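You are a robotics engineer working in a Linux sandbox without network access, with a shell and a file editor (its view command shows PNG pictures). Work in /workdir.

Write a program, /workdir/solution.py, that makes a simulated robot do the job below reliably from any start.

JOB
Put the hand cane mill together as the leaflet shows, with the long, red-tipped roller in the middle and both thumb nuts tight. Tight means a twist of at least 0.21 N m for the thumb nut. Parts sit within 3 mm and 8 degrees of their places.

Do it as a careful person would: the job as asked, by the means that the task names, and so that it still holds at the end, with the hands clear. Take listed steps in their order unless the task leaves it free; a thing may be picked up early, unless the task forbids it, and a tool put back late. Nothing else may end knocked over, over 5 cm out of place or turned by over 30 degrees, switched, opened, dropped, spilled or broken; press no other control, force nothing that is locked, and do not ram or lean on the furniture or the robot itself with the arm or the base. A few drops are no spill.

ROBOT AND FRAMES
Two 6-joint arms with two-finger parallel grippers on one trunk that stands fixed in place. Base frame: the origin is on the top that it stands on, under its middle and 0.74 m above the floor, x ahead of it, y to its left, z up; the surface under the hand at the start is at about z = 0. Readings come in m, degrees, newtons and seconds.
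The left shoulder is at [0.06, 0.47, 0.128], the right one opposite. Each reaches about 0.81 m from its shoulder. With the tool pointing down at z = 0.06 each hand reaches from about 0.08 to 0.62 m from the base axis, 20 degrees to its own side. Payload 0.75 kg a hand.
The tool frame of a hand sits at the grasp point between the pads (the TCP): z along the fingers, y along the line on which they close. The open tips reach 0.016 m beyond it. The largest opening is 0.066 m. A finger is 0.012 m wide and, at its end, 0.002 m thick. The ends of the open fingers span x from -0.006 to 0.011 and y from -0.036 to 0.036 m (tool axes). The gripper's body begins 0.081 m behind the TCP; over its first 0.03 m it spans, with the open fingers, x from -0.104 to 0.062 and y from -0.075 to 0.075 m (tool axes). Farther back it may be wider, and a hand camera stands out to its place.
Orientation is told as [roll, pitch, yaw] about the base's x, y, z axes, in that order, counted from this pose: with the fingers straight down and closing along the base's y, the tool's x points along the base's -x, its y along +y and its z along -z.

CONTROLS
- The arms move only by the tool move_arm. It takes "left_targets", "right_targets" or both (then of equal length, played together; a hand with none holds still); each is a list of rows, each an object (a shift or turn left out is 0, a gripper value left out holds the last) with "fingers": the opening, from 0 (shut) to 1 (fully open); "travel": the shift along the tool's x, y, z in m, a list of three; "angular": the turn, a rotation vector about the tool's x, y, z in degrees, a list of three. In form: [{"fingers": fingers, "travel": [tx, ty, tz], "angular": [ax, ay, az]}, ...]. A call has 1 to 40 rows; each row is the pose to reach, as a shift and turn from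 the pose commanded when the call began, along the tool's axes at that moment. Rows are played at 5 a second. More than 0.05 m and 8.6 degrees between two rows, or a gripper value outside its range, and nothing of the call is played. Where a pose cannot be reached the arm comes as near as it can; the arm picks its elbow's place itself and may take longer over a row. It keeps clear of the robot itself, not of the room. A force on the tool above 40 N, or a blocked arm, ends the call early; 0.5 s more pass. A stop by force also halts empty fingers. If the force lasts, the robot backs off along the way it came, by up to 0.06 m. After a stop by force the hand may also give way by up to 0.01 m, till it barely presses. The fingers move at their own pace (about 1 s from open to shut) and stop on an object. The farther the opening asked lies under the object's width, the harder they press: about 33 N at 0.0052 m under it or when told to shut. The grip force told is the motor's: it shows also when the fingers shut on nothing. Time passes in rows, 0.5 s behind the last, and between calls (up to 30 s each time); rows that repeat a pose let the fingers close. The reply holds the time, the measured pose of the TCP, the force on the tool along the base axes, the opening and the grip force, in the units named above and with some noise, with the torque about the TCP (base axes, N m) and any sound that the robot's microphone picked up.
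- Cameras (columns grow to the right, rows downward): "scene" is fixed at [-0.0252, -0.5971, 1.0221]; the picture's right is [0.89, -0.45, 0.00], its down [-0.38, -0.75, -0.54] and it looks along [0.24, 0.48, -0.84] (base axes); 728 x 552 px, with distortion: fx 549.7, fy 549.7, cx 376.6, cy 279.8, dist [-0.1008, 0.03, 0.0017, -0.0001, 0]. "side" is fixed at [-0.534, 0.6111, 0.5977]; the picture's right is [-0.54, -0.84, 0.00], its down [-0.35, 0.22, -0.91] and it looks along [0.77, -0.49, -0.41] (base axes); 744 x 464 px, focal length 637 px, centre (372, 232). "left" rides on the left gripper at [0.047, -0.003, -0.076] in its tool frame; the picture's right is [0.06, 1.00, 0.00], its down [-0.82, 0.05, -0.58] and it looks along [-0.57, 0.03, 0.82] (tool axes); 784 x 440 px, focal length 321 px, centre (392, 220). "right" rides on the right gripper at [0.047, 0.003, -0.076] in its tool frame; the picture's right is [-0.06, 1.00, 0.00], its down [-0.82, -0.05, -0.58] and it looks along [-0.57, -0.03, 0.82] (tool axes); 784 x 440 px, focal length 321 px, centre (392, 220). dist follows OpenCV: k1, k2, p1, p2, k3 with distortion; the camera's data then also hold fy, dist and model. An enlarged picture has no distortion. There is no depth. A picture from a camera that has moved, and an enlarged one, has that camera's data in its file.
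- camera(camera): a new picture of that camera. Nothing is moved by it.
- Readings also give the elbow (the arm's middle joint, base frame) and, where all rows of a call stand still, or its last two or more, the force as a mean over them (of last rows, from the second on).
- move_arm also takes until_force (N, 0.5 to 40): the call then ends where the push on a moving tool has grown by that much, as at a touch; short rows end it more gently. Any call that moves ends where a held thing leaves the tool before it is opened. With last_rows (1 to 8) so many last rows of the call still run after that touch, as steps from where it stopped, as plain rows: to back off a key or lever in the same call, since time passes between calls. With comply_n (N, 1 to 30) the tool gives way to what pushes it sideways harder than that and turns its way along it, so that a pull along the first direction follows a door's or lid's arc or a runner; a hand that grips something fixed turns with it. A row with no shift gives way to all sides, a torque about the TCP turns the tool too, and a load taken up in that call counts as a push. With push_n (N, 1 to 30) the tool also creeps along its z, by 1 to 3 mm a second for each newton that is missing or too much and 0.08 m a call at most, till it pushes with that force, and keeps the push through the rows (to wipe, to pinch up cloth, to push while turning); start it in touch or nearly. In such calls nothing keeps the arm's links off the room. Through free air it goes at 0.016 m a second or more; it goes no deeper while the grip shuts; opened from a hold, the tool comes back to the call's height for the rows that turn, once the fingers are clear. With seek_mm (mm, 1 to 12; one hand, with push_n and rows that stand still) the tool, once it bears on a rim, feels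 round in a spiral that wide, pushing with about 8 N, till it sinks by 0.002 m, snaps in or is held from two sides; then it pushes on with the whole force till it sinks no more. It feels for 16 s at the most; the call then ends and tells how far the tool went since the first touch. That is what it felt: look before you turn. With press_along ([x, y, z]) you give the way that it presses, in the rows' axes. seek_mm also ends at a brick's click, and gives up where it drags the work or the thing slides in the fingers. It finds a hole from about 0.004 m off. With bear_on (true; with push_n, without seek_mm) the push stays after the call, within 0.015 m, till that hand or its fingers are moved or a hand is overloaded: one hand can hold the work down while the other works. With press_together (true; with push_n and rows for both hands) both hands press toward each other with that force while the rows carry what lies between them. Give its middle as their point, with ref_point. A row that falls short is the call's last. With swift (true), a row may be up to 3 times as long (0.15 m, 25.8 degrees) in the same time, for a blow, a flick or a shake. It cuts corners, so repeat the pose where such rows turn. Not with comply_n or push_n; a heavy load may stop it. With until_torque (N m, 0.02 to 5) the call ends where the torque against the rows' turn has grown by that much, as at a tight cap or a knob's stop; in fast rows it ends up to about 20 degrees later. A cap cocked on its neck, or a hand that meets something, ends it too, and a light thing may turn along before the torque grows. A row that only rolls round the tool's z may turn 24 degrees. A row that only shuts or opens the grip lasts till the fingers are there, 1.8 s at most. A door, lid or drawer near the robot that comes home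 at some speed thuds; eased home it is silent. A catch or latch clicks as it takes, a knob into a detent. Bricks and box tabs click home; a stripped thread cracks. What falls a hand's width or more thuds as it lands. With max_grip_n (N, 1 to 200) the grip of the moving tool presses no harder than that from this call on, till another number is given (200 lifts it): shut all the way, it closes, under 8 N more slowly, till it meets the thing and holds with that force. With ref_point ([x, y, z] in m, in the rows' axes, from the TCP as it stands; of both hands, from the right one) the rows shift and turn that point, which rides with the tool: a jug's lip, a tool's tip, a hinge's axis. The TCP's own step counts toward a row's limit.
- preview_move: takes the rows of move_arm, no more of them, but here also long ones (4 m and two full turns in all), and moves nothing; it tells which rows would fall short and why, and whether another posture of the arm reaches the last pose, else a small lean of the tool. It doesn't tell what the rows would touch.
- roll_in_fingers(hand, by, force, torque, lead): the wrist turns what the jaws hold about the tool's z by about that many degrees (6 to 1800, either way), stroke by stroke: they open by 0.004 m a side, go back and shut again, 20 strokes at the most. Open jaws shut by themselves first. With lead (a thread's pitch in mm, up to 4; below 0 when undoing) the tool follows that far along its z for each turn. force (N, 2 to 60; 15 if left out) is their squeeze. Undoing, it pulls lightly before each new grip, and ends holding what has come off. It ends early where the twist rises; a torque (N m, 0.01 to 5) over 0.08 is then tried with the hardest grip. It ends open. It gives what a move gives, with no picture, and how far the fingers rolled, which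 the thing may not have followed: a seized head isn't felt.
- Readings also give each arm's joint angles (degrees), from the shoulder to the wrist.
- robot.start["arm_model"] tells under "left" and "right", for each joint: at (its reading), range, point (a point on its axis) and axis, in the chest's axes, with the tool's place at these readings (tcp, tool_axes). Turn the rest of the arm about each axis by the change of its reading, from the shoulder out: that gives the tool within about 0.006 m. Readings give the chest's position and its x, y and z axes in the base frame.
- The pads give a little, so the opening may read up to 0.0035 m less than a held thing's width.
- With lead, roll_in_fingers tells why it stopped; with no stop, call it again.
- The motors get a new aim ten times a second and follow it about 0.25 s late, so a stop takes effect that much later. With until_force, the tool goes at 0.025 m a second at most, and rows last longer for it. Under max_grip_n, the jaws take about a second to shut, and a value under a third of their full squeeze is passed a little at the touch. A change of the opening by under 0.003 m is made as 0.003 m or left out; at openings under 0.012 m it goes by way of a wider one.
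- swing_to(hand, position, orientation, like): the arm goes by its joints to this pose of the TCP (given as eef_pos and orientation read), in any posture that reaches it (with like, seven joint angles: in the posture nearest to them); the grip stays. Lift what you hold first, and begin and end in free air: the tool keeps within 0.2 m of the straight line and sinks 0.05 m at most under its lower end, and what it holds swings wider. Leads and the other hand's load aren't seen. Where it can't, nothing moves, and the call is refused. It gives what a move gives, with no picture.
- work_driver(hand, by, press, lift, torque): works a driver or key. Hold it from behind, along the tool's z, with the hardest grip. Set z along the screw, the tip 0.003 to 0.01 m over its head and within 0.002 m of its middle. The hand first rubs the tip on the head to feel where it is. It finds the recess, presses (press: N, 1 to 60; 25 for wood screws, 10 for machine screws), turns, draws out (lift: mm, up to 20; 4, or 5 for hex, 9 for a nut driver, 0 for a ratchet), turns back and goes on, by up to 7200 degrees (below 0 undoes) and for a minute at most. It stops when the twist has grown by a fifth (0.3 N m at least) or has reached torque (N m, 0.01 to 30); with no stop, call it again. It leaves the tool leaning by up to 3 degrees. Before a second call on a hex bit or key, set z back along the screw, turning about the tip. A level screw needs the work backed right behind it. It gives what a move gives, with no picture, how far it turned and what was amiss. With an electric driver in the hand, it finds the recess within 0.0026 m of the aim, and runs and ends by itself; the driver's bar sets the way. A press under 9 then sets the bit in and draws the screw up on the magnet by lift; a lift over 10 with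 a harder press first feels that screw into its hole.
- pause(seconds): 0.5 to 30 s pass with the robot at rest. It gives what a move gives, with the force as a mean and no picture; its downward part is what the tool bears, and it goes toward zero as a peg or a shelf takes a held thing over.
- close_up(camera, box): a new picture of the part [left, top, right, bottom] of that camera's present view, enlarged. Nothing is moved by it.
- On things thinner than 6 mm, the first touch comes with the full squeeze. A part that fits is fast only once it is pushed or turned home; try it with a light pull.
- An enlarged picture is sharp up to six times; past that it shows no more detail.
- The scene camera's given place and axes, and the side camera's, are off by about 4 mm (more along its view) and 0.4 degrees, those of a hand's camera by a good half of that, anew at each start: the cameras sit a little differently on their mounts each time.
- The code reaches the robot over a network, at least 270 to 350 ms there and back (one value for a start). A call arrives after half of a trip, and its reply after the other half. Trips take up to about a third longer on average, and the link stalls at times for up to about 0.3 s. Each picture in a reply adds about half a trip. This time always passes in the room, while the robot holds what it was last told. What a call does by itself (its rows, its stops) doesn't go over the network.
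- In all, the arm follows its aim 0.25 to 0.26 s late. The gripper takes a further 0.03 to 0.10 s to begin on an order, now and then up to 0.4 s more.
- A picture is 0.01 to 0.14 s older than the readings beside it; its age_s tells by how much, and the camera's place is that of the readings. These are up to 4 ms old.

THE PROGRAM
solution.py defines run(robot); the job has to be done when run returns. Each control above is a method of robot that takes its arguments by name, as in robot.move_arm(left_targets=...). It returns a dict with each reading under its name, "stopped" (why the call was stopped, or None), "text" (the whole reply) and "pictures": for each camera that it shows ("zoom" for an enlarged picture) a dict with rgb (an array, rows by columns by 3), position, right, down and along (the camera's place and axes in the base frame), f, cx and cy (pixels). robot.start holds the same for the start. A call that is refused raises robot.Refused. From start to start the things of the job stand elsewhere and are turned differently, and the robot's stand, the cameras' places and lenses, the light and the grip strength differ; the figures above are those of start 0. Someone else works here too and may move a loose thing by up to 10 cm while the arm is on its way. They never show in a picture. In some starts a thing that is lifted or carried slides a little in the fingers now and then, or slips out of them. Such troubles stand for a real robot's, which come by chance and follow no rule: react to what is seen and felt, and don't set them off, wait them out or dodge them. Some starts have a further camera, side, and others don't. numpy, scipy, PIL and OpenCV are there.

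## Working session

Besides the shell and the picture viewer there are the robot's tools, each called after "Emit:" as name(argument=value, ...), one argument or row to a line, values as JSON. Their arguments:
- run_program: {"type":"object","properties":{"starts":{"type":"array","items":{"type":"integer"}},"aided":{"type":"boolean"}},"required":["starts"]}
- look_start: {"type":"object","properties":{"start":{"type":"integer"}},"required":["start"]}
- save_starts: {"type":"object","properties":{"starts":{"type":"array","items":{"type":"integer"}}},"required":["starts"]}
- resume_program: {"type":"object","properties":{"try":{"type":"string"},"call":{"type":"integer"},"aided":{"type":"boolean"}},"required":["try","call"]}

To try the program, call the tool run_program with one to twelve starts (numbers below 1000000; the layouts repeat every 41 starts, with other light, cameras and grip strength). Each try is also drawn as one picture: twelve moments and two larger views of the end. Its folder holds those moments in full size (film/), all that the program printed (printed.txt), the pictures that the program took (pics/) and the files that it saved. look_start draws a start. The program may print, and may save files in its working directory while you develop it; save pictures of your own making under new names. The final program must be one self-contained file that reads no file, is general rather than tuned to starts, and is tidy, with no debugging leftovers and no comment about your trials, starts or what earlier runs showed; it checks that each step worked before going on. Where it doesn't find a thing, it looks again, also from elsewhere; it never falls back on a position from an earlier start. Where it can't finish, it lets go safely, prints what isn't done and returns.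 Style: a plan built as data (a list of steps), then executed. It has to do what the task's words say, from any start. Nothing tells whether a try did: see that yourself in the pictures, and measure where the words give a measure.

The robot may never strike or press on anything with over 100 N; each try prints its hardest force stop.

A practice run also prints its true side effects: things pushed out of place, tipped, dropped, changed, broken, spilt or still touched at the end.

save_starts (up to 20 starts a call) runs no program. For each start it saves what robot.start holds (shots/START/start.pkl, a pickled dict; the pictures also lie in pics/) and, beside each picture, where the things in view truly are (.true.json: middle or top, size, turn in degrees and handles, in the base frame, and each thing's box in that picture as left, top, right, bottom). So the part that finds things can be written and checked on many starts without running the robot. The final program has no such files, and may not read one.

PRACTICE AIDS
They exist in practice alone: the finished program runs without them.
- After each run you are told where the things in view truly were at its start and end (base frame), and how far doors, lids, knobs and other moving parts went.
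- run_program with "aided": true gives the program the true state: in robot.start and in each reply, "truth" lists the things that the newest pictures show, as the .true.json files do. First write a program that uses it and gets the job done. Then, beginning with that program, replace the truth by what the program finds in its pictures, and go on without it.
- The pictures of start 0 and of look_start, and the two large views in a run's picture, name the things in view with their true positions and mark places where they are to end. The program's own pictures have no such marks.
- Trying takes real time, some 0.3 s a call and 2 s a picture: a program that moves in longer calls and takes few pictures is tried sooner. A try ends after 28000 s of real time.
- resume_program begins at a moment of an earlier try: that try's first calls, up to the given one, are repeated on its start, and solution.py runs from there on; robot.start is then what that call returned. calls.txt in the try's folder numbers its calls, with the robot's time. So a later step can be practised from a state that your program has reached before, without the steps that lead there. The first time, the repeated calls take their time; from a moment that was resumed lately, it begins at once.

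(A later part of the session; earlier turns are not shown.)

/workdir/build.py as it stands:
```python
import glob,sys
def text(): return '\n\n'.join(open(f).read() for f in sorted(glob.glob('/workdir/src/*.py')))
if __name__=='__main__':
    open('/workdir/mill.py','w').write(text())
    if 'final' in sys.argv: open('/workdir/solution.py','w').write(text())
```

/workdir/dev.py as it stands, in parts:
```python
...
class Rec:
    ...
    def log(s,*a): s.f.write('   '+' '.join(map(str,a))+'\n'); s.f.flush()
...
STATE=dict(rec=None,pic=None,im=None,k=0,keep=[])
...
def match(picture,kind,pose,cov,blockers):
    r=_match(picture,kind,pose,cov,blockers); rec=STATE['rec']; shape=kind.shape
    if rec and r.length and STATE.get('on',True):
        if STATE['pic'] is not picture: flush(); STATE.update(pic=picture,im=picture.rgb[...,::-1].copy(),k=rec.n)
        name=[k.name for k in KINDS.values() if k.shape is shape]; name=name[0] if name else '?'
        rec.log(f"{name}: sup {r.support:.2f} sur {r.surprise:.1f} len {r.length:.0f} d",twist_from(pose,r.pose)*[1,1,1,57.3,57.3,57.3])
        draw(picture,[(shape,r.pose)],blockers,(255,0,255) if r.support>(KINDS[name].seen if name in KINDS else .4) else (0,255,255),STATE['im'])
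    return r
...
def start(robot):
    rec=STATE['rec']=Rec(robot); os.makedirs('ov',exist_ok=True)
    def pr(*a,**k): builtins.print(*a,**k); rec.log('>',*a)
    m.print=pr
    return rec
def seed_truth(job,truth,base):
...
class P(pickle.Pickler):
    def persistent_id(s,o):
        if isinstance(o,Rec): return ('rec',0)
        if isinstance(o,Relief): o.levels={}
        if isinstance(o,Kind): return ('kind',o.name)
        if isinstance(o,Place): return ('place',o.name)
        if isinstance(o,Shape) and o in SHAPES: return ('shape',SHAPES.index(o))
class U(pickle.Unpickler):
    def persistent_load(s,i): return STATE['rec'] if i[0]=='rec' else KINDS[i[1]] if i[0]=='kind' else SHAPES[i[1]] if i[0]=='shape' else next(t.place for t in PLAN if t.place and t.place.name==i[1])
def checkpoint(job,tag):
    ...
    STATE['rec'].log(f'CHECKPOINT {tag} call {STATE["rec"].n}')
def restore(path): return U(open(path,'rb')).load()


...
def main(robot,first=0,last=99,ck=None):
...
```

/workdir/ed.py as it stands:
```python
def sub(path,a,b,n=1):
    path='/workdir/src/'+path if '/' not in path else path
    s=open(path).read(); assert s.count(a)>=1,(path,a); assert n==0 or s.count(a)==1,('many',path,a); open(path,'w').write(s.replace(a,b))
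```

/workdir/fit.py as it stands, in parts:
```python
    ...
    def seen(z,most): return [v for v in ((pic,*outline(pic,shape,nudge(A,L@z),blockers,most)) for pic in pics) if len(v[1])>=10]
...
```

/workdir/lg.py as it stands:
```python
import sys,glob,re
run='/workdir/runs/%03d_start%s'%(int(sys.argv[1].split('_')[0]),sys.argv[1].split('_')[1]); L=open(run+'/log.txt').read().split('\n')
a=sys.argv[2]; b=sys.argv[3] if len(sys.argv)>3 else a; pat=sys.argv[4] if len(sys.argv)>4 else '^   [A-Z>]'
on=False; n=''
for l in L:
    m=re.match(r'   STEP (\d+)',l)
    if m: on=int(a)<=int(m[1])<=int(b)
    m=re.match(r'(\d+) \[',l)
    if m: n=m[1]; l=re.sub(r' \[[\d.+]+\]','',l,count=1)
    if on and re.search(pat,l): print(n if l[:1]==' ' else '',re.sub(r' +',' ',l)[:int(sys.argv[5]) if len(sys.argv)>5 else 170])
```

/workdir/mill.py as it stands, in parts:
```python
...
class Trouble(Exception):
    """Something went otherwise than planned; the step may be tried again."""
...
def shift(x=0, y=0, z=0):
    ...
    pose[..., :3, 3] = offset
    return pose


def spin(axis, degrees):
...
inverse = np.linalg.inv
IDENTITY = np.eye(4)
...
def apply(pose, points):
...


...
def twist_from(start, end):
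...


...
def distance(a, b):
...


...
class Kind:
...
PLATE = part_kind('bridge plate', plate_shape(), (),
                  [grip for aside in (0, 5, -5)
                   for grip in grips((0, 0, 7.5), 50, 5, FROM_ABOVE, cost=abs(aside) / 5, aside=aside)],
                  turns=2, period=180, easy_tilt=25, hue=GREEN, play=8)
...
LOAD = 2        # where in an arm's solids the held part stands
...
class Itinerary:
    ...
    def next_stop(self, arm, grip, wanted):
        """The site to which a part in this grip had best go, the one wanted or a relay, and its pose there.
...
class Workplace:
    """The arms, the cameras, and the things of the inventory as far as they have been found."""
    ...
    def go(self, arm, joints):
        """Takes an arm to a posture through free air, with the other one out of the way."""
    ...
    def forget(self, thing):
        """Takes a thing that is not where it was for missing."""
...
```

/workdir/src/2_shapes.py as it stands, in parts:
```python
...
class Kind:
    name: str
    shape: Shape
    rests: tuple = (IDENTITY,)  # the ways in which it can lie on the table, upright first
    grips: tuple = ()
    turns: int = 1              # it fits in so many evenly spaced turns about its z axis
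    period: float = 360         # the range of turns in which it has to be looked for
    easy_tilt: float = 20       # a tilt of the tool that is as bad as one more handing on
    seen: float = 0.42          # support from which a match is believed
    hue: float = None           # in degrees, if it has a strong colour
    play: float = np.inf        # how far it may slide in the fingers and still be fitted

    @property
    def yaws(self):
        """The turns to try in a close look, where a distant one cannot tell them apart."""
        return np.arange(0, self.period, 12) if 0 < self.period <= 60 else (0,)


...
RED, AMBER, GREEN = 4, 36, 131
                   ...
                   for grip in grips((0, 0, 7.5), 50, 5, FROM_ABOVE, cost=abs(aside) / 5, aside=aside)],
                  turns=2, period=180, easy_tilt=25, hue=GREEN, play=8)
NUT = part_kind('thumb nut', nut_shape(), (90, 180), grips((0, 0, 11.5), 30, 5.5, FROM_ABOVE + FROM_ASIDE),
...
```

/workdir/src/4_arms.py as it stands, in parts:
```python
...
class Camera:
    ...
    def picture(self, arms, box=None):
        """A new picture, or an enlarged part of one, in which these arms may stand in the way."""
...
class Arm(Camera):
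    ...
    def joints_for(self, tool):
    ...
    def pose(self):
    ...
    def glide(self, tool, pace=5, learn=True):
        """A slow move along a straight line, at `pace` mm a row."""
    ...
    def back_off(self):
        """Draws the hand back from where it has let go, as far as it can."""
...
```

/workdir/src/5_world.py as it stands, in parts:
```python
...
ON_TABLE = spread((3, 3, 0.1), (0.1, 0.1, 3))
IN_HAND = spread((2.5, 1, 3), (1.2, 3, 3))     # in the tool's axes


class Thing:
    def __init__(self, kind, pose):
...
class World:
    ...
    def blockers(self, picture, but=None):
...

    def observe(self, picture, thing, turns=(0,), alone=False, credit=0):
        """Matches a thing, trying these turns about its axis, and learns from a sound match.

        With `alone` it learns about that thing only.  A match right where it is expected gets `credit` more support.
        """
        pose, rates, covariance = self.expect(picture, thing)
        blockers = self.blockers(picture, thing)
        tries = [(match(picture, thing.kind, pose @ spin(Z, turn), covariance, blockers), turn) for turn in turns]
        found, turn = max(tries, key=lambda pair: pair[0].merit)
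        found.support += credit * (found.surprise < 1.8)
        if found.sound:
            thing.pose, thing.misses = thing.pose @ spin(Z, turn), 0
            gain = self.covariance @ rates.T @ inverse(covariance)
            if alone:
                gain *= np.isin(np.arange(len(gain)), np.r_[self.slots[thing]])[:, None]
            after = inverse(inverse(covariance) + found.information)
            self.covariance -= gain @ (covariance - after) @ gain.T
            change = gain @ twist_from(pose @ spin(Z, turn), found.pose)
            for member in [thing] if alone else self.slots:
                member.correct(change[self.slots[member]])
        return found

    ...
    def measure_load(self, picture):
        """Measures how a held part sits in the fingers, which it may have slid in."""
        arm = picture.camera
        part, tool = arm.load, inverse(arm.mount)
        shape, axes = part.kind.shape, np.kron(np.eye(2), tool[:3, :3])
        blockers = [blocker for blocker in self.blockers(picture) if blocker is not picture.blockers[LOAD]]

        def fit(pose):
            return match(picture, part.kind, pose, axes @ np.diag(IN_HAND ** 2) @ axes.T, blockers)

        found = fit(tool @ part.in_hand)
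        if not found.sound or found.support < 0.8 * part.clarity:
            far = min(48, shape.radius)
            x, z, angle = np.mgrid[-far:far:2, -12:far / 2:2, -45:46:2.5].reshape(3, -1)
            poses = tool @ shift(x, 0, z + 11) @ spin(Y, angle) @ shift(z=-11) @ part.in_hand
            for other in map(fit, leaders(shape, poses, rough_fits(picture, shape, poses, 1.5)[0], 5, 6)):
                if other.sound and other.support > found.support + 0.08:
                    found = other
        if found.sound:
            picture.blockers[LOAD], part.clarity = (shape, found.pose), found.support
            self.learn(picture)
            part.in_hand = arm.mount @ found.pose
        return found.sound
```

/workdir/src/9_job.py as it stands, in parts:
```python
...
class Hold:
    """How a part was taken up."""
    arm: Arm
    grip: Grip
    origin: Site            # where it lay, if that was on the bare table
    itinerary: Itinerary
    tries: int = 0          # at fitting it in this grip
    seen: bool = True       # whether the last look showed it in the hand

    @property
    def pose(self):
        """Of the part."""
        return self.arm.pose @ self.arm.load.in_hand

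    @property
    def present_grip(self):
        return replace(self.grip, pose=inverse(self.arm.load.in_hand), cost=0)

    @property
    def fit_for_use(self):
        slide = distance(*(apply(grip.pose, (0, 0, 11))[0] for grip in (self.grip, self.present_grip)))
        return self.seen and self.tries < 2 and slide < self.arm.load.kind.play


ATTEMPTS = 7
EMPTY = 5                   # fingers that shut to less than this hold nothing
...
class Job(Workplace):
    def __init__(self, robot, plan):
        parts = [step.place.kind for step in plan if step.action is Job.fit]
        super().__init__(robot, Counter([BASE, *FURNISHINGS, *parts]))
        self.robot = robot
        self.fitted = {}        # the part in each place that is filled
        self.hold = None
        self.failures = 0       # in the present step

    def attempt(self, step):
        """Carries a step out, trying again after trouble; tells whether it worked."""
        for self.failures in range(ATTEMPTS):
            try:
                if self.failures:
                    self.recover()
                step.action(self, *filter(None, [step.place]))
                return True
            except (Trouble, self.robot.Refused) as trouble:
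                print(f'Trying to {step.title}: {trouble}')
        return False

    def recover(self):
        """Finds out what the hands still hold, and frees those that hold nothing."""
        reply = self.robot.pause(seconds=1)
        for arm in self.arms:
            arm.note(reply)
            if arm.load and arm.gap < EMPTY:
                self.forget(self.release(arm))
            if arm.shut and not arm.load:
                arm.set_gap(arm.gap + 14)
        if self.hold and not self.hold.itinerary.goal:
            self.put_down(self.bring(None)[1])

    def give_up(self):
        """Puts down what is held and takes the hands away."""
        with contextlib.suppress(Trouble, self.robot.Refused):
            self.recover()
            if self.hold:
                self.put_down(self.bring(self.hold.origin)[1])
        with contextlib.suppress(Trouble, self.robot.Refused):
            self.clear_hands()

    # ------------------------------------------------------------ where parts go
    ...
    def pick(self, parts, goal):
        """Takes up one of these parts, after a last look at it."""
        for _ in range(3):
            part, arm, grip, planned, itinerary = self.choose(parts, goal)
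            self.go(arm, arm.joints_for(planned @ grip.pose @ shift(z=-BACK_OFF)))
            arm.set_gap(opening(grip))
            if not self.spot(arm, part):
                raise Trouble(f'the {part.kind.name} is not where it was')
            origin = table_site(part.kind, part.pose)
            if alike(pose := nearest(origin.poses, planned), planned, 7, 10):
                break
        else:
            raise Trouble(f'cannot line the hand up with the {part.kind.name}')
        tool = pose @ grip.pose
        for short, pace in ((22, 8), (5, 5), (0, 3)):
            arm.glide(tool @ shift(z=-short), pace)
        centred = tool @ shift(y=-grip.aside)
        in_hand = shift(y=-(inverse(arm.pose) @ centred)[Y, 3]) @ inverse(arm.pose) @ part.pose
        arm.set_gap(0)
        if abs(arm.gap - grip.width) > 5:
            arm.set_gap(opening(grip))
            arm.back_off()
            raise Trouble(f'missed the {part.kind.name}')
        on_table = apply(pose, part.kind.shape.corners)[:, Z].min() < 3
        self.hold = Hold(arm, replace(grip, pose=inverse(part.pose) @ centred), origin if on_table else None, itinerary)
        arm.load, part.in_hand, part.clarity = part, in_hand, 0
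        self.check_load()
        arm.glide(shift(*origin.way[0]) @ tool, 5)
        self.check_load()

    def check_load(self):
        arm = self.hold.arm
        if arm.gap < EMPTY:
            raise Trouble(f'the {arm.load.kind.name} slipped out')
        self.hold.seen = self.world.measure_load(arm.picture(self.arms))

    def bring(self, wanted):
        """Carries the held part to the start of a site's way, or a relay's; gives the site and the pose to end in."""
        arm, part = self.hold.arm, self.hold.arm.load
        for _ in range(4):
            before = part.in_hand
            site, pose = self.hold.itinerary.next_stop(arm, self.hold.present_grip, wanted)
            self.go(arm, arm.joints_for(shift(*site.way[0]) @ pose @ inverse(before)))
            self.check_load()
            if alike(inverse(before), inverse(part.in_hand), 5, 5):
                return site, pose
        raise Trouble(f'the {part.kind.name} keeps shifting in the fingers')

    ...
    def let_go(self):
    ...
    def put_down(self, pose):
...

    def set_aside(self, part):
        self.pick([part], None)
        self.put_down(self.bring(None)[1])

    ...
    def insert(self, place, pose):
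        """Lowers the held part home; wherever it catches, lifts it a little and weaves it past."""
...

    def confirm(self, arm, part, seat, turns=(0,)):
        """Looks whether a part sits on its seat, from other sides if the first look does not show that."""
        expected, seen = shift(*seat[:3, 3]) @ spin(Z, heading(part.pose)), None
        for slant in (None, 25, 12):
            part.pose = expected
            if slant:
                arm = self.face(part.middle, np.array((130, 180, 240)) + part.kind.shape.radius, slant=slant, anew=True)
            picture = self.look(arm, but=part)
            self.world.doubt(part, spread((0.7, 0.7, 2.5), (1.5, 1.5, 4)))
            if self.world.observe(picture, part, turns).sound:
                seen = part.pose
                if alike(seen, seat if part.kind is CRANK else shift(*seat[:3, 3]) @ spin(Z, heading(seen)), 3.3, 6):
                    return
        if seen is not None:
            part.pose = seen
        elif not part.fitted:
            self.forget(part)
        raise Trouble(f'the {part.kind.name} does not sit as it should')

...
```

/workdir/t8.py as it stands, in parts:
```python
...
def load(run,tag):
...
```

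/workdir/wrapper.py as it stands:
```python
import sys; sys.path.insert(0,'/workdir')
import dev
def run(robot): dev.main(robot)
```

View /workdir/tmp/v.jpg

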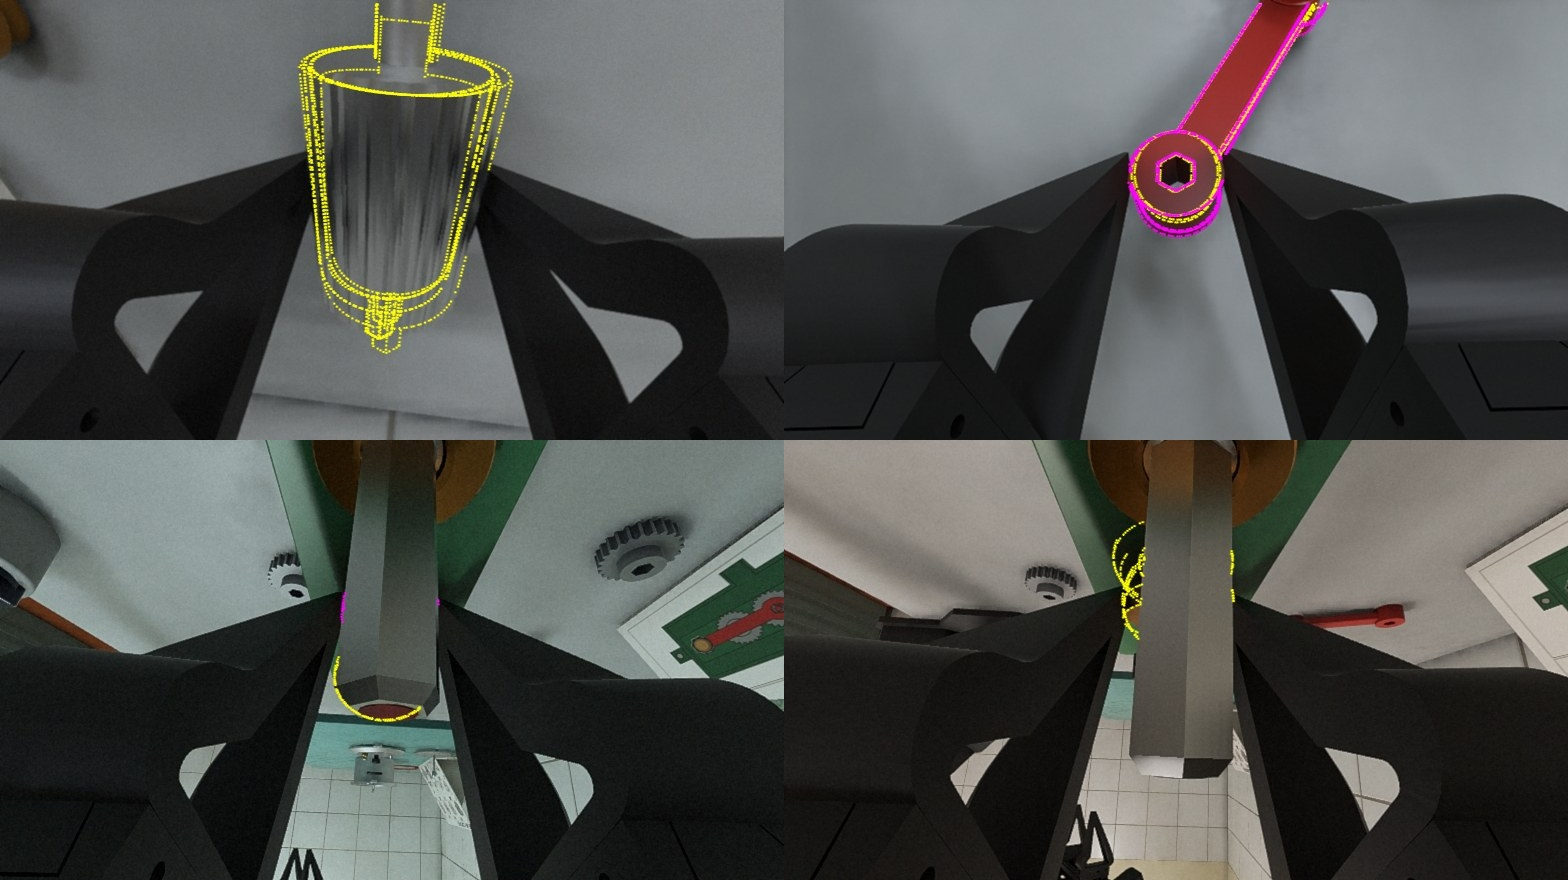

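```bash
cd /workdir && cat src/6_search.py; grep -n "class Match" -A32 src/3_vision.py; grep -n "yaws" src/*.py
```

```text
# ---------------------------------------------------------------- searching the table

TABLE = (-40, 740, -820, 840)   # the part of it that the arms can get at
HOPELESS = 0.12                 # mean rough fit under which a pose is given up


class Raster:
    """Many poses that a thing may have, each a turn at a spot, and how well pictures bear them out."""

    def __init__(self, kind, turns, spots, slack):
        self.kind, self.turns, self.spots, self.slack = kind, turns, spots, slack
        self.total = np.zeros(np.broadcast_shapes(turns.shape[:2], (1, len(spots))), np.float32)
        self.views = np.zeros_like(self.total)

    @classmethod
    def covering(cls, kind, rest, spots):
        """All the ways in which a thing may lie on one of its sides at these spots."""
        span = 360 if 1 < lean(rest) < 179 else kind.period
        count = int(math.radians(span) * sweep(kind, rest) / (2 * leeway(kind))) + 1
        return cls(kind, spin(Z, span * (np.arange(count)[:, None] / count - 0.5)) @ rest, spots, leeway(kind))

    def finer(self):
        """A raster round the best poses of this one."""
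        best = self.best(200)
        step = 0.55 * self.slack
        grid = np.mgrid[-1:2, -1:2, 0:1].reshape(3, -1).T * step
        spots = (best[:, None, :3, 3] + grid).reshape(-1, 3)
        turns = np.repeat(shift(*-best[:, :3, 3].T) @ best, len(grid), 0)
        angles = np.arange(-1, 2)[:, None] * math.degrees(1.2 * step / sweep(self.kind, turns[0]))
        return Raster(self.kind, spin(Z, angles) @ turns, spots, self.slack / 2.5)

    def poses(self, turn, spot):
        poses = np.broadcast_to(self.turns, self.total.shape + (4, 4))[turn, spot]
        poses[:, :3, 3] += self.spots[spot]
        return poses

    def score(self, picture, blockers):
        """Adds a picture's evidence, passing over the poses that earlier ones have ruled out."""
        back = inverse(picture.view)
        points = apply(back, self.spots + apply(self.turns[0, 0], self.kind.shape.middle) * (0, 0, 1))
        alive = self.total >= HOPELESS * (self.views - 0.8)
        seen = alive.any(0) & picture.shows(points, 12) & (points[:, Z] < self.kind.shape.radius * picture.focal / 10)
        seen[seen] = ~hidden(points[seen], blockers)
        steepness = np.abs(points @ back[:3, Z]) / np.linalg.norm(points, axis=1)
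        for rows in batches(np.argwhere(seen & alive), 30000):
            turn, spot = rows.T
            scores, shares = rough_fits(picture, self.kind.shape, back @ self.poses(turn, spot), self.slack)
            self.total[turn, spot] += steepness[spot] * np.maximum(scores, 0)
            self.views[turn, spot] += steepness[spot] * shares

    def best(self, count):
        scores = self.total / (self.views + 1)
        poses = self.poses(scores.argmax(0), np.arange(len(self.spots)))
        return leaders(self.kind.shape, poses, scores.max(0), min(25, self.kind.shape.radius / 3), count)


def leeway(kind):
    return np.clip(kind.shape.radius / 16, 2.5, 9)


def likely_spots(kind, region, relief, pictures, highest):
    """A grid over the level ground of a region, thinned to where these pictures show the kind's colour."""
    step = 1.5 * leeway(kind)
    spots = np.mgrid[region[0]:region[1]:step, region[2]:region[3]:step].reshape(2, -1).T
    spots = np.c_[spots, relief.floor(spots)]
    spots = spots[(spots[:, Z] <= highest) & (Relief([(STAND, IDENTITY)]).room(spots) > 10)]
    if kind.hue is None:
        return spots
    votes = np.zeros(len(spots))
    ring = np.insert(circle(np.clip(kind.shape.radius / 6, 11, 30), 6), Z, 15, 1)
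    for picture in pictures:
        back, tint = inverse(picture.view), picture.tinted(kind.hue)
        for rows in batches(np.flatnonzero(picture.shows(apply(back, spots))), 20000):
            votes[rows] += sample(tint, picture.pixels(apply(back, spots[rows, None] + ring))).max(1) - 0.25
    return spots[votes >= 0]


def sweep(kind, rest):
    """How far a thing reaches out from the spot on which it rests."""
    return np.linalg.norm((kind.shape.corners @ rest[:3, :3].T + rest[:3, 3])[:, :2], axis=1).max()


def candidates(world, pictures, rasters, count, close=False):
    """Things that the pictures may show, each with its support, the likeliest first."""
    rasters = [raster for raster in rasters if len(raster.spots)]
    for finer in (False, True):
        rasters = [raster.finer() if finer else raster for raster in rasters]
        for picture in pictures:
            blockers = world.blockers(picture)
            for raster in rasters:
                raster.score(picture, blockers)
    trial, supports, chosen = world.scratch(), {}, {}
    for raster in rasters:
        guesses = (Thing(raster.kind, pose) for pose in raster.best(40))
        for guess in itertools.islice(itertools.filterfalse(world.occupied, guesses), count):
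            trial.doubt(guess, spread((raster.slack + 1, raster.slack + 1, 0.3), (0.2, 0.2, 4)))
            supports[guess] = []
            chosen[guess] = sorted(pictures, key=lambda picture: -world.prominence(picture, guess))[:4]
    for picture in pictures:
        for guess, found in supports.items():
            if picture in chosen[guess]:
                result = trial.observe(picture, guess, guess.kind.yaws if close else (0,), alone=True)
                if result.length > 50:
                    found.append(result.support)
    ranked = [(sum(found) / (len(found) + 0.15) - 0.03 * (not guess.upright), guess) for guess, found in supports.items()]
    return sorted(ranked, key=lambda pair: pair[1].kind.seen - pair[0])
195:class Match:
196-    kind: Kind
197-    pose: np.ndarray                # in the camera's frame
198-    information: np.ndarray = None
199-    support: float = 0              # share of the expected edges that are there
200-    surprise: float = 0             # standard deviations from what was expected
201-    length: float = 0               # pixels of expected edge
202-
203-    @property
204-    def merit(self):
205-        return self.support - ODDNESS * self.surprise ** 2
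206-
207-    @property
208-    def sound(self):
209-        return self.support >= self.kind.seen and self.surprise < 4.5 and self.length > 50
210-
211-
212-def match(picture, kind, pose, covariance, blockers):
213-    """Fits a thing that is expected at a pose in the camera's frame."""
214-    root = np.linalg.cholesky(covariance + 1e-10 * np.eye(6))
215-    outline = Outline(picture, kind.shape, pose, blockers, 160)
216-    if len(outline.marks) < 12:
217-        return Match(kind, pose)
218-    fits = [outline.refine(pose, root, guess, (1.5, 1, 0.8)) for guess in outline.search(pose, root)]
219-    guess = max(fits, key=lambda fit: fit[2] - ODDNESS * fit[0] @ fit[0])[0]
220-    outline = Outline(picture, kind.shape, nudge(pose, root @ guess), blockers, 320)
221-    if len(outline.marks) < 12:
222-        return Match(kind, pose)
223-    guess, information, support = outline.refine(pose, root, guess, (1.5, 1.2, 1, 0.8, 0.8))
224-    return Match(kind, nudge(pose, root @ guess), information, support, np.linalg.norm(guess), outline.length)
225-
226-
227-def sphere_points(count):
src/2_shapes.py:299:    def yaws(self):
src/6_search.py:102:                result = trial.observe(picture, guess, guess.kind.yaws if close else (0,), alone=True)
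src/9_job.py:118:            if self.world.observe(picture, roller, roller.kind.yaws).sound:
src/9_job.py:139:        seen = self.world.observe(picture, part, part.kind.yaws, credit=0.25 * part.kind.seen).sound
src/9_job.py:394:        self.confirm(arm, nut, seat, nut.kind.yaws)
```

```bash
cd /workdir && cat > p3.py <<'EOF'
from ed import sub
sub('2_shapes.py','''    def yaws(self):
        """The turns to try in a close look, where a distant one cannot tell them apart."""
        return np.arange(0, self.period, 12) if 0 < self.period <= 60 else (0,)
''','''    def variants(self):
        """The changes of pose to try in a close look, since they change little of what is seen."""
        if 0 < self.period <= 60:
            return spin(Z, np.arange(0, self.period, 12))
        return shift(np.arange(-self.lengthwise, self.lengthwise + 1, 12))
''')
sub('2_shapes.py','''    play: float = np.inf        # how far it may slide in the fingers and still be fitted
''','''    lengthwise: int = 0         # shifted up to so far along its x axis, it still looks much the same
    play: float = np.inf        # how far it may slide or swing in the fingers and still be carried
''')
sub('2_shapes.py','hue=GREEN, play=8)','hue=GREEN, lengthwise=96, play=11)')
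sub('6_search.py','guess.kind.yaws if close else (0,), alone=True)','close, alone=True)')
sub('5_world.py','''    def observe(self, picture, thing, turns=(0,), alone=False, credit=0):
        """Matches a thing, trying these turns about its axis, and learns from a sound match.
''','''    def observe(self, picture, thing, thorough=False, alone=False, credit=0):
        """Matches a thing, if `thorough` in all its variants, and learns from a sound match.
''')
sub('5_world.py','''        tries = [(match(picture, thing.kind, pose @ spin(Z, turn), covariance, blockers), turn) for turn in turns]
        found, turn = max(tries, key=lambda pair: pair[0].merit)
''','''        found, variant = max(((match(picture, thing.kind, pose @ variant, covariance, blockers), variant)
                              for variant in (thing.kind.variants if thorough else [IDENTITY])), key=lambda pair: pair[0].merit)
''')
sub('5_world.py','thing.pose @ spin(Z, turn), 0','thing.pose @ variant, 0')
sub('5_world.py','twist_from(pose @ spin(Z, turn), found.pose)','twist_from(pose @ variant, found.pose)')
sub('5_world.py','''        if found.sound:
            picture.blockers[LOAD]''','''        found.support += CREDIT * part.kind.seen * (found.surprise < 1)
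        if found.sound:
            picture.blockers[LOAD]''')
sub('5_world.py','''(shape, found.pose), found.support
''','''(shape, found.pose), clarity
''')
sub('5_world.py','''        found.support += CREDIT * part.kind.seen * (found.surprise < 1)
''','''        clarity = found.support
        found.support += CREDIT * part.kind.seen * (found.surprise < 1)
''')
sub('5_world.py','''     # in the tool's axes

''','''     # in the tool's axes
CREDIT = 0.25   # the share of the usual support that a match may lack when it is right where it is expected

''')
sub('5_world.py','alone=False, credit=0):','alone=False, trusting=False):')
sub('5_world.py','''        With `alone` it learns about that thing only.  A match right where it is expected gets `credit` more support.
''','''        With `alone` it learns about that thing only; if `trusting`, it gives CREDIT.
''')
sub('5_world.py','found.support += credit * (found.surprise < 1.8)','found.support += CREDIT * thing.kind.seen * (trusting and found.surprise < 1.8)')
sub('9_job.py','observe(picture, roller, roller.kind.yaws)','observe(picture, roller, thorough=True)')
sub('9_job.py','observe(picture, part, part.kind.yaws, credit=0.25 * part.kind.seen)','observe(picture, part, thorough=True, trusting=True)')
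sub('9_job.py','self.confirm(arm, nut, seat, nut.kind.yaws)','self.confirm(arm, nut, seat)')
sub('9_job.py','def confirm(self, arm, part, seat, turns=(0,)):','def confirm(self, arm, part, seat):')
sub('9_job.py','observe(picture, part, turns).sound','observe(picture, part, thorough=part.fitted).sound')
sub('9_job.py','''    @property
    def fit_for_use(self):
        slide = distance(*(apply(grip.pose, (0, 0, 11))[0] for grip in (self.grip, self.present_grip)))
        return self.seen and self.tries < 2 and slide < self.arm.load.kind.play
''','''    @property
    def steady(self):
        """Whether the part sits in the fingers much as it was taken."""
        part = self.arm.load
        corners = part.kind.shape.corners
        return distance(apply(self.grip.pose @ part.in_hand, corners), corners).max() < part.kind.play

    @property
    def fit_for_use(self):
        return self.seen and self.tries < 2
''')
sub('9_job.py','''    seen: bool = True ''','''    troubles: int = 0
    seen: bool = True ''')
sub('9_job.py','ATTEMPTS = 7','ATTEMPTS = 9')
sub('9_job.py','''        """Finds out what the hands still hold, and frees those that hold nothing."""''','''        """Finds out what the hands still hold, and frees them unless there is hope of going on with it."""''')
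sub('9_job.py','''        if self.hold and not self.hold.itinerary.goal:
            self.put_down(self.bring(None)[1])
''','''        if self.hold:
            self.hold.troubles += 1
            if self.hold.troubles > 2 or not (self.hold.steady and self.hold.itinerary.goal):
                self.lay_back()
''')
sub('9_job.py','''                self.put_down(self.bring(self.hold.origin)[1])
        with''','''                self.lay_back()
        with''')
sub('9_job.py','''            arm.back_off()
            raise Trouble(f'missed the {part.kind.name}')''','''            arm.back_off()
            self.forget(part)
            raise Trouble(f'missed the {part.kind.name}')''')
sub('9_job.py','''        self.hold.seen = self.world.measure_load(arm.picture(self.arms))
''','''        self.hold.seen = self.world.measure_load(arm.picture(self.arms))
        if not self.hold.steady:
            raise Trouble(f'the {arm.load.kind.name} has shifted in the fingers')
''')
sub('9_job.py','''    def set_aside(self, part):''','''    def lay_back(self):
        """Lowers the hand as if the part sat in it as it was taken, so that the table rights it, and lets go."""
        arm, grip = self.hold.arm, self.hold.grip
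        tool = self.hold.itinerary.next_stop(arm, grip, self.hold.origin)[1] @ grip.pose
        overhang = max(0, -apply(tool, arm.skin)[:, Z].min())
        self.go(arm, arm.joints_for(shift(z=overhang + 25) @ tool))
        arm.glide(tool, 4, learn=False)
        part = self.let_go()[1]
        part.pose = tool @ inverse(grip.pose)
        self.forget(part)

    def set_aside(self, part):''')
sub('9_job.py','''        raise Trouble(f'the {part.kind.name} keeps shifting in the fingers')''','''        self.lay_back()
        raise Trouble(f'the {part.kind.name} keeps shifting in the fingers')''')
EOF
python3 p3.py && python3 build.py && sed -n '/def fit(self, place)/,/def insert/p' src/9_job.py && grep -n "fit_for_use\|\.yaws" *.py src/*.py | grep -v "^mill\|^p[0-9]" | head
```

```text
    def fit(self, place):
        """Gets a part to its place, handing it on by way of the table where needed, and puts it in."""
        if place.on_shaft and not self.hold:
            self.measure_shaft(place)
        for _ in range(8):
            if not self.hold:
                parts = self.loose(place.kind)
                parts = [part for part in parts if distance(part.pose[:2, 3], self.seat(place)[:2, 3]) < 30] or parts
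                self.uncover(parts)
                self.pick(parts, self.goal(place))
            goal = self.goal(place)
            site, pose = self.bring(goal if self.hold.fit_for_use else self.hold.origin)
            if site is not goal:
                self.put_down(pose)
            elif self.hold.fit_for_use:
                break
        else:
            raise Trouble(f'cannot get a {place.kind.name} to the mill')
        self.hold.tries += 1
        self.insert(place, pose)
        seat = self.seat(place) @ spin(Z, -90)
        if place.kind is CRANK:
            for past in (math.copysign(HEX_PLAY, heading(inverse(self.hold.pose) @ seat)), 0):
                self.carry(shift(z=1) @ seat @ spin(Z, past), learn=False)
        arm, part = self.let_go()
        if place.kind in (BUSH, GEAR):
            self.press(arm, place)
        self.confirm(arm, part, seat)
        part.fitted, self.fitted[place] = True, part

    def insert(self, place, pose):
geo3.py:25:    r=max((match(p,kind,back@pose@spin(Z,t),cov,p.blockers) for t in kind.yaws),key=lambda r:r.merit)
t3.py:6:    p=picture(job,ix[c]); r=W.observe(p,guess,SHORT.yaws,alone=True); print(c,round(r.support,2),round(r.length),guess.middle,ang(guess.pose))
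t4.py:9:    r=W.observe(p,guess,GEAR.yaws,alone=True); print(c,ix[c][1],ix[c][3],round(r.support,2),round(r.length),guess.middle,ang(guess.pose))
src/9_job.py:45:    def fit_for_use(self):
src/9_job.py:298:            site, pose = self.bring(goal if self.hold.fit_for_use else self.hold.origin)
src/9_job.py:301:            elif self.hold.fit_for_use:
```

```bash
cd /workdir && cat > p4.py <<'EOF'
from ed import sub
sub('9_job.py','''        if not self.hold.steady:
            raise Trouble(f'the {arm.load.kind.name} has shifted in the fingers')
''','')
sub('9_job.py','''not (self.hold.steady and self.hold.itinerary.goal)''','''not self.hold.itinerary.goal''')
sub('9_job.py','''        for _ in range(4):
            before = part.in_hand
''','''        for _ in range(3):
            if not self.hold.steady:
                break
            before = part.in_hand
''')
EOF
python3 p4.py && python3 build.py && grep CHECKPOINT runs/041_start10/log.txt | sed -n 7p && cat > solution.py <<'EOF'
import sys; sys.path.insert(0,'/workdir')
import dev
from dev import *
_v=Kind.variants
Kind.variants=property(lambda s: _v.fget(s) if s is not PLATE or dev.STATE.get('ok') else shift(np.zeros(1)))
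_f=Job.forget
def forget(s,t):
    if not dev.STATE.get('once'): dev.STATE['once']=1; return
    dev.STATE['ok']=1; _f(s,t)
Workplace.forget=forget
def run(robot): dev.main(robot,8,9,'/workdir/runs/041_start10/ck_7.pkl')
EOF
```

```text
   CHECKPOINT 7 call 446
```

Emit:
resume_program(
  try="041_start10",
  call=446,
)

```text
start 10: the program ran to its end; ended at 1360 s after 55 calls; force stops 0; side effects: none; picture: runs/042_start10/film.png
truly, at the start (base frame, m): bronze bush middle [0.19, -0.16, 0.009], turned 61.0 degrees; short roller middle [0.298, 0.245, 0.064], turned 134.0 degrees; gear middle [0.164, -0.232, 0.011], turned 82.0 degrees; bronze bush middle [0.106, 0.129, 0.009], turned -174.0 degrees; long roller middle [0.3, 0.134, 0.075], turned 175.0 degrees; gear middle [0.196, -0.35, 0.011], turned -67.0 degrees; bronze bush middle [0.517, 0.085, 0.009], turned -59.0 degrees; short roller middle [0.628, 0.249, 0.064], turned -86.0 degrees; gear middle [0.142, -0.587, 0.011], turned 116.0 degrees; spacer tube middle [0.425, 0.075, 0.062], turned -90.0 degrees; spacer tube middle [0.425, 0.025, 0.062], turned -90.0 degrees; bridge plate middle [0.451, -0.194, 0.006], turned -107.0 degrees; crank middle [0.411, -0.418, 0.037], turned -169.0 degrees; thumb nut middle [0.289, -0.412, 0.009], turned -125.0 degrees; thumb nut middle [0.442, -0.491, 0.009], turned 40.0 degrees; draining block middle [0.425, 0.165, 0.02], turned -90.0 degrees
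truly, at the end (base frame, m): bronze bush middle [0.19, -0.16, 0.009], turned 61.0 degrees; short roller middle [0.3, -0.199, 0.084], turned -16.0 degrees; gear middle [0.164, -0.232, 0.011], turned 82.0 degrees; bronze bush middle [0.106, 0.129, 0.009], turned -174.0 degrees; long roller middle [0.3, -0.15, 0.095], turned 135.0 degrees; gear middle [0.196, -0.35, 0.011], turned -67.0 degrees; bronze bush middle [0.517, 0.085, 0.009], turned -59.0 degrees; short roller middle [0.3, -0.1, 0.084], turned -165.0 degrees; gear middle [0.142, -0.587, 0.011], turned 116.0 degrees; spacer tube middle [0.3, -0.045, 0.07], turned -97.0 degrees; spacer tube middle [0.3, -0.255, 0.07], turned -83.0 degrees; bridge plate middle [0.301, -0.15, 0.115], turned -90.0 degrees; crank middle [0.411, -0.418, 0.037], turned -169.0 degrees; thumb nut middle [0.289, -0.412, 0.009], turned -125.0 degrees; thumb nut middle [0.442, -0.491, 0.009], turned 40.0 degrees; leaflet middle [0.643, -0.253, 0.133], turned -91.0 degrees
Trying to fit the bridge plate: missed the bridge plate
Trying to fit the bridge plate: the bridge plate is not where it was
DONE
55 calls cpu 8 MB 219
```

```bash
cd /workdir && cat > solution.py <<'EOF'
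import sys; sys.path.insert(0,'/workdir')
import dev
from dev import *
_v=Kind.variants
Kind.variants=property(lambda s: _v.fget(s) if s is not PLATE or dev.STATE.get('ok') else shift(np.zeros(1)))
_p=Job.pick
def pick(s,parts,goal):
    if not dev.STATE.get('ok'): parts[0].pose=parts[0].pose@shift(49.5)
    _p(s,parts,goal)
Job.pick=pick
_l=Job.lay_back
def lay_back(s): dev.STATE['ok']=1; _l(s)
Job.lay_back=lay_back
def run(robot): dev.main(robot,8,9,'/workdir/runs/041_start10/ck_7.pkl')
EOF
```

```text
(no output)
```

Emit:
resume_program(
  try="041_start10",
  call=446,
)

```text
start 10: the program ran to its end; ended at 1441 s after 82 calls; force stops 0; side effects: none; picture: runs/043_start10/film.png
truly, at the start (base frame, m): bronze bush middle [0.19, -0.16, 0.009], turned 61.0 degrees; short roller middle [0.298, 0.245, 0.064], turned 134.0 degrees; gear middle [0.164, -0.232, 0.011], turned 82.0 degrees; bronze bush middle [0.106, 0.129, 0.009], turned -174.0 degrees; long roller middle [0.3, 0.134, 0.075], turned 175.0 degrees; gear middle [0.196, -0.35, 0.011], turned -67.0 degrees; bronze bush middle [0.517, 0.085, 0.009], turned -59.0 degrees; short roller middle [0.628, 0.249, 0.064], turned -86.0 degrees; gear middle [0.142, -0.587, 0.011], turned 116.0 degrees; spacer tube middle [0.425, 0.075, 0.062], turned -90.0 degrees; spacer tube middle [0.425, 0.025, 0.062], turned -90.0 degrees; bridge plate middle [0.451, -0.194, 0.006], turned -107.0 degrees; crank middle [0.411, -0.418, 0.037], turned -169.0 degrees; thumb nut middle [0.289, -0.412, 0.009], turned -125.0 degrees; thumb nut middle [0.442, -0.491, 0.009], turned 40.0 degrees; draining block middle [0.425, 0.165, 0.02], turned -90.0 degrees
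truly, at the end (base frame, m): bronze bush middle [0.19, -0.16, 0.009], turned 61.0 degrees; short roller middle [0.3, -0.199, 0.084], turned -16.0 degrees; gear middle [0.164, -0.232, 0.011], turned 82.0 degrees; bronze bush middle [0.106, 0.129, 0.009], turned -174.0 degrees; long roller middle [0.3, -0.15, 0.095], turned 135.0 degrees; gear middle [0.196, -0.35, 0.011], turned -67.0 degrees; bronze bush middle [0.517, 0.085, 0.009], turned -59.0 degrees; short roller middle [0.3, -0.1, 0.084], turned -165.0 degrees; gear middle [0.142, -0.587, 0.011], turned 116.0 degrees; spacer tube middle [0.3, -0.045, 0.07], turned -97.0 degrees; spacer tube middle [0.3, -0.255, 0.07], turned -83.0 degrees; bridge plate middle [0.301, -0.15, 0.115], turned -90.0 degrees; crank middle [0.411, -0.418, 0.037], turned -169.0 degrees; thumb nut middle [0.289, -0.412, 0.009], turned -125.0 degrees; thumb nut middle [0.442, -0.491, 0.009], turned 40.0 degrees; leaflet middle [0.643, -0.253, 0.133], turned -91.0 degrees
Trying to fit the bridge plate: missed the bridge plate
Trying to fit the bridge plate: the bridge plate keeps shifting in the fingers
DONE
82 calls cpu 10 MB 208
```

```bash
cd /workdir && python3 lg.py 43_10 8 8 '^(\d+ move|   (CHOOSE|>|LOAD|SEATED|FORGET|ADD))' 110 | sed -E 's/t=[0-9.None]+ //' | sed -n 8,42p; cp wrapper.py solution.py
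```

```text
 8 move_arm r [ 465.8 -144.1 29.2] [ 0.6 -2. 73.4] gap 66.1 grip 0.1 F [6.6, 3.4, 12.3] 
 9 move_arm r [ 468.2 -142.8 29.4] [-0.1 -2.6 73.3] gap 0.0 grip 17.1 F [6.8, 3.2, 7.6] 
 10 move_arm r [ 469.4 -143.8 29.4] [-0.2 -2.7 73.3] gap 65.8 grip 0.1 F [4.8, 3.9, 0.8] 
 11 move_arm r [ 468.2 -144.8 78.2] [ 0. -2.4 73.4] gap 66.1 grip 0.0 F [-4.3, -3.8, -2.3] 
11  FORGET bridge plate [ 464. -145. -0.]
11  > Trying to fit the bridge plate: missed the bridge plate
 13 move_arm r [ 397.2 -139.2 255. ] [-13.5 -0.7 58.8] gap 66.1 grip 0.0 F [9.6, 11.4, 7.6] 
 16 move_arm r [ 424.8 -173.7 251.7] [-9.4 -1.1 98.7] gap 66.1 grip 0.0 F [-4.9, -4.8, -6.2] 
 17 move_arm r [ 447.5 -211. 256.8] [-15.7 -1.1 137. ] gap 66.1 grip 0.1 F [0.9, 0.8, -1.7] 
 20 move_arm r [ 368.3 -471.5 295.2] [-4.2 -6.6 51.6] gap 66.1 grip 0.0 F [1.4, -1.3, 0.3] 
 21 move_arm r [ 183.6 -557.3 283. ] [ -0.1 0.2 -34.8] gap 66.1 grip 0.0 F [-2.2, 0.9, -3.9] 
25  ADD bridge plate [ 446. -134. 6.] 0/73
25  CHOOSE bridge plate [460. -87. -0.] 0/73 right angle 7 w 50 tilt 7
 26 move_arm r [ 388.5 -442.8 285.1] [ 1.2 -3.7 19.6] gap 66.1 grip 0.1 F [1.8, 0.2, 0.8] 
 27 move_arm r [ 422. -126.6 201.7] [ 0.9 -8.5 73.4] gap 66.1 grip 0.0 F [7.0, 6.5, 4.1] 
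 28 move_arm r [457.7 -95.7 76.5] [ 0.9 -8.2 73.3] gap 66.1 grip 0.1 F [2.9, 4.2, 0.6] 
 29 move_arm r [458.1 -95.3 76.4] [ 0.7 -8.4 73.3] gap 66.1 grip 0.3 F [6.6, 7.1, 2.1] 
 31 move_arm r [459.4 -92.6 41.3] [ 0.9 -8.2 73. ] gap 66.1 grip 0.0 F [5.6, 6.1, -0.5] 
 32 move_arm r [459.8 -89.2 25.3] [ 0.9 -8.1 73.1] gap 66.1 grip 0.1 F [2.1, 0.6, -0.2] 
 33 move_arm r [461.5 -87.7 21.9] [ 0.6 -8.5 72.9] gap 66.1 grip 0.0 F [8.5, 7.5, 2.0] 
 34 move_arm r [461.2 -87.4 21.8] [ 0.7 -8.5 72.8] gap 49.8 grip 21.7 F [14.6, 11.9, 2.7] 
35  LOAD True [ 2.15 -0.02 1.13 -1.3 -0.33 -0.23] gap 49.8
 36 move_arm r [458.9 -89.7 44.6] [ 1.3 -7.4 72.9] gap 49.8 grip 22.0 F [7.1, 7.2, -3.5] 
37  LOAD True [ 3.89 -0.34 1.08 -0.22 8.33 -0.02] gap 49.8
 38 move_arm r [460.6 -88.6 60.6] [ 1.3 -7.7 72.8] gap 49.8 grip 21.2 F [12.4, 9.7, -1.9] 
 39 move_arm r [460.4 -88.9 23. ] [ 0.9 -8.2 72.7] gap 49.8 grip 22.0 F [-0.3, 0.7, -3.2] 
 40 move_arm r [460.5 -88.9 23.3] [ 0.9 -8.3 72.7] gap 65.8 grip 0.1 F [-0.4, 0.1, -2.0] 
 41 move_arm r [458.9 -95.1 82. ] [ 0.7 -8.8 72.9] gap 65.8 grip 0.0 F [-0.4, -0.4, -2.3] 
41  FORGET bridge plate [460. -87. -0.]
41  > Trying to fit the bridge plate: the bridge plate keeps shifting in the fingers
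 43 move_arm r [ 398. -115.3 259. ] [-14.2 -1.3 85.4] gap 65.8 grip 0.2 F [9.6, 11.3, 7.2] 
 46 move_arm r [ 433.6 -133.1 258.5] [-11.3 -1.5 122.5] gap 65.8 grip 0.0 F [8.3, 8.4, 7.9] 
 47 move_arm r [ 469.5 -155.1 260.1] [-16.3 -0.8 159.6] gap 65.8 grip 0.1 F [13.1, 8.1, 7.2] 
 50 move_arm r [ 448.7 -372.7 305.3] [-7.9 -7.6 95.7] gap 65.8 grip 0.0 F [4.7, -0.3, 2.0] 
 51 move_arm r [ 330.2 -516.3 314.8] [-0.4 -5.4 30.4] gap 65.8 grip 0.1 F [2.9, -0.2, 3.0] 
```

```bash
cd /workdir && python3 - <<'EOF'
from ed import sub
sub('9_job.py','except (Trouble, self.robot.Refused) as trouble:','except self.troubles as trouble:')
sub('9_job.py','contextlib.suppress(Trouble, self.robot.Refused)','contextlib.suppress(*self.troubles)',0)
sub('9_job.py','''        self.robot = robot
''','''        self.robot = robot
        self.troubles = (Trouble, robot.Refused, ValueError)
''')
sub('9_job.py','    troubles: int = 0\n','    mishaps: int = 0\n')
sub('9_job.py','self.hold.troubles','self.hold.mishaps',0)
s=open('dev.py').read()
s=s.replace("        if isinstance(o,Rec): return ('rec',0)\n","        if isinstance(o,Rec): return ('rec',0)\n        if o is STATE['rec'].Refused: return ('refused',0)\n")
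s=s.replace("return STATE['rec'] if i[0]=='rec' else","return STATE['rec'] if i[0]=='rec' else STATE['rec'].Refused if i[0]=='refused' else")
s=s.replace("    def pr(*a,**k): builtins.print(*a,**k); rec.log('>',*a)","    def pr(*a,**k):\n        builtins.print(*a,**k); rec.log('>',*a)\n        if isinstance(sys.exception(),ValueError): builtins.print(traceback.format_exc()[-500:])")
s=s.replace("def restore(path): return U(open(path,'rb')).load()","def restore(path):\n    j=U(open(path,'rb')).load(); j.troubles=(Trouble,STATE['rec'].Refused,ValueError); return j")
open('dev.py','w').write(s)
EOF
python3 build.py; cat solution.py; grep -h "ROLL (0, 2.5)" runs/041*/log.txt | awk '{printf "%.2f ", $NF} END {print ""}' | fold -w 200; timeout 200 python3 dry.py 3 2>&1 | cut -c1-200
```

```text
import sys; sys.path.insert(0,'/workdir')
import dev
def run(robot): dev.main(robot)
0.26 0.37 0.43 0.28 0.28 0.36 0.21 0.15 0.27 0.36 0.08 0.17 0.28 0.26 0.32 0.38 0.41 0.21 0.20 0.24 0.19 0.30 0.28 0.36 0.38 0.36 0.28 0.22 0.24 0.27 0.34 0.41 0.27 0.32 0.34 0.28 0.25 0.22 0.23 0.41 
0.37 0.46 0.26 0.35 0.28 0.14 0.20 0.23 0.28 0.30 0.34 0.38 0.27 0.33 0.37 0.30 0.51 0.15 0.13 0.18 0.30 0.35 0.35 0.36 0.41 0.29 0.31 0.37 0.31 0.35 0.40 
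3 (300, -50) 16 l14 l7 l0>r7 l7 l0>r7 r7 r21 r0 r14 l7 r21 r7 r14 r14 r0 t 1230 calls 408 cpu 14
```

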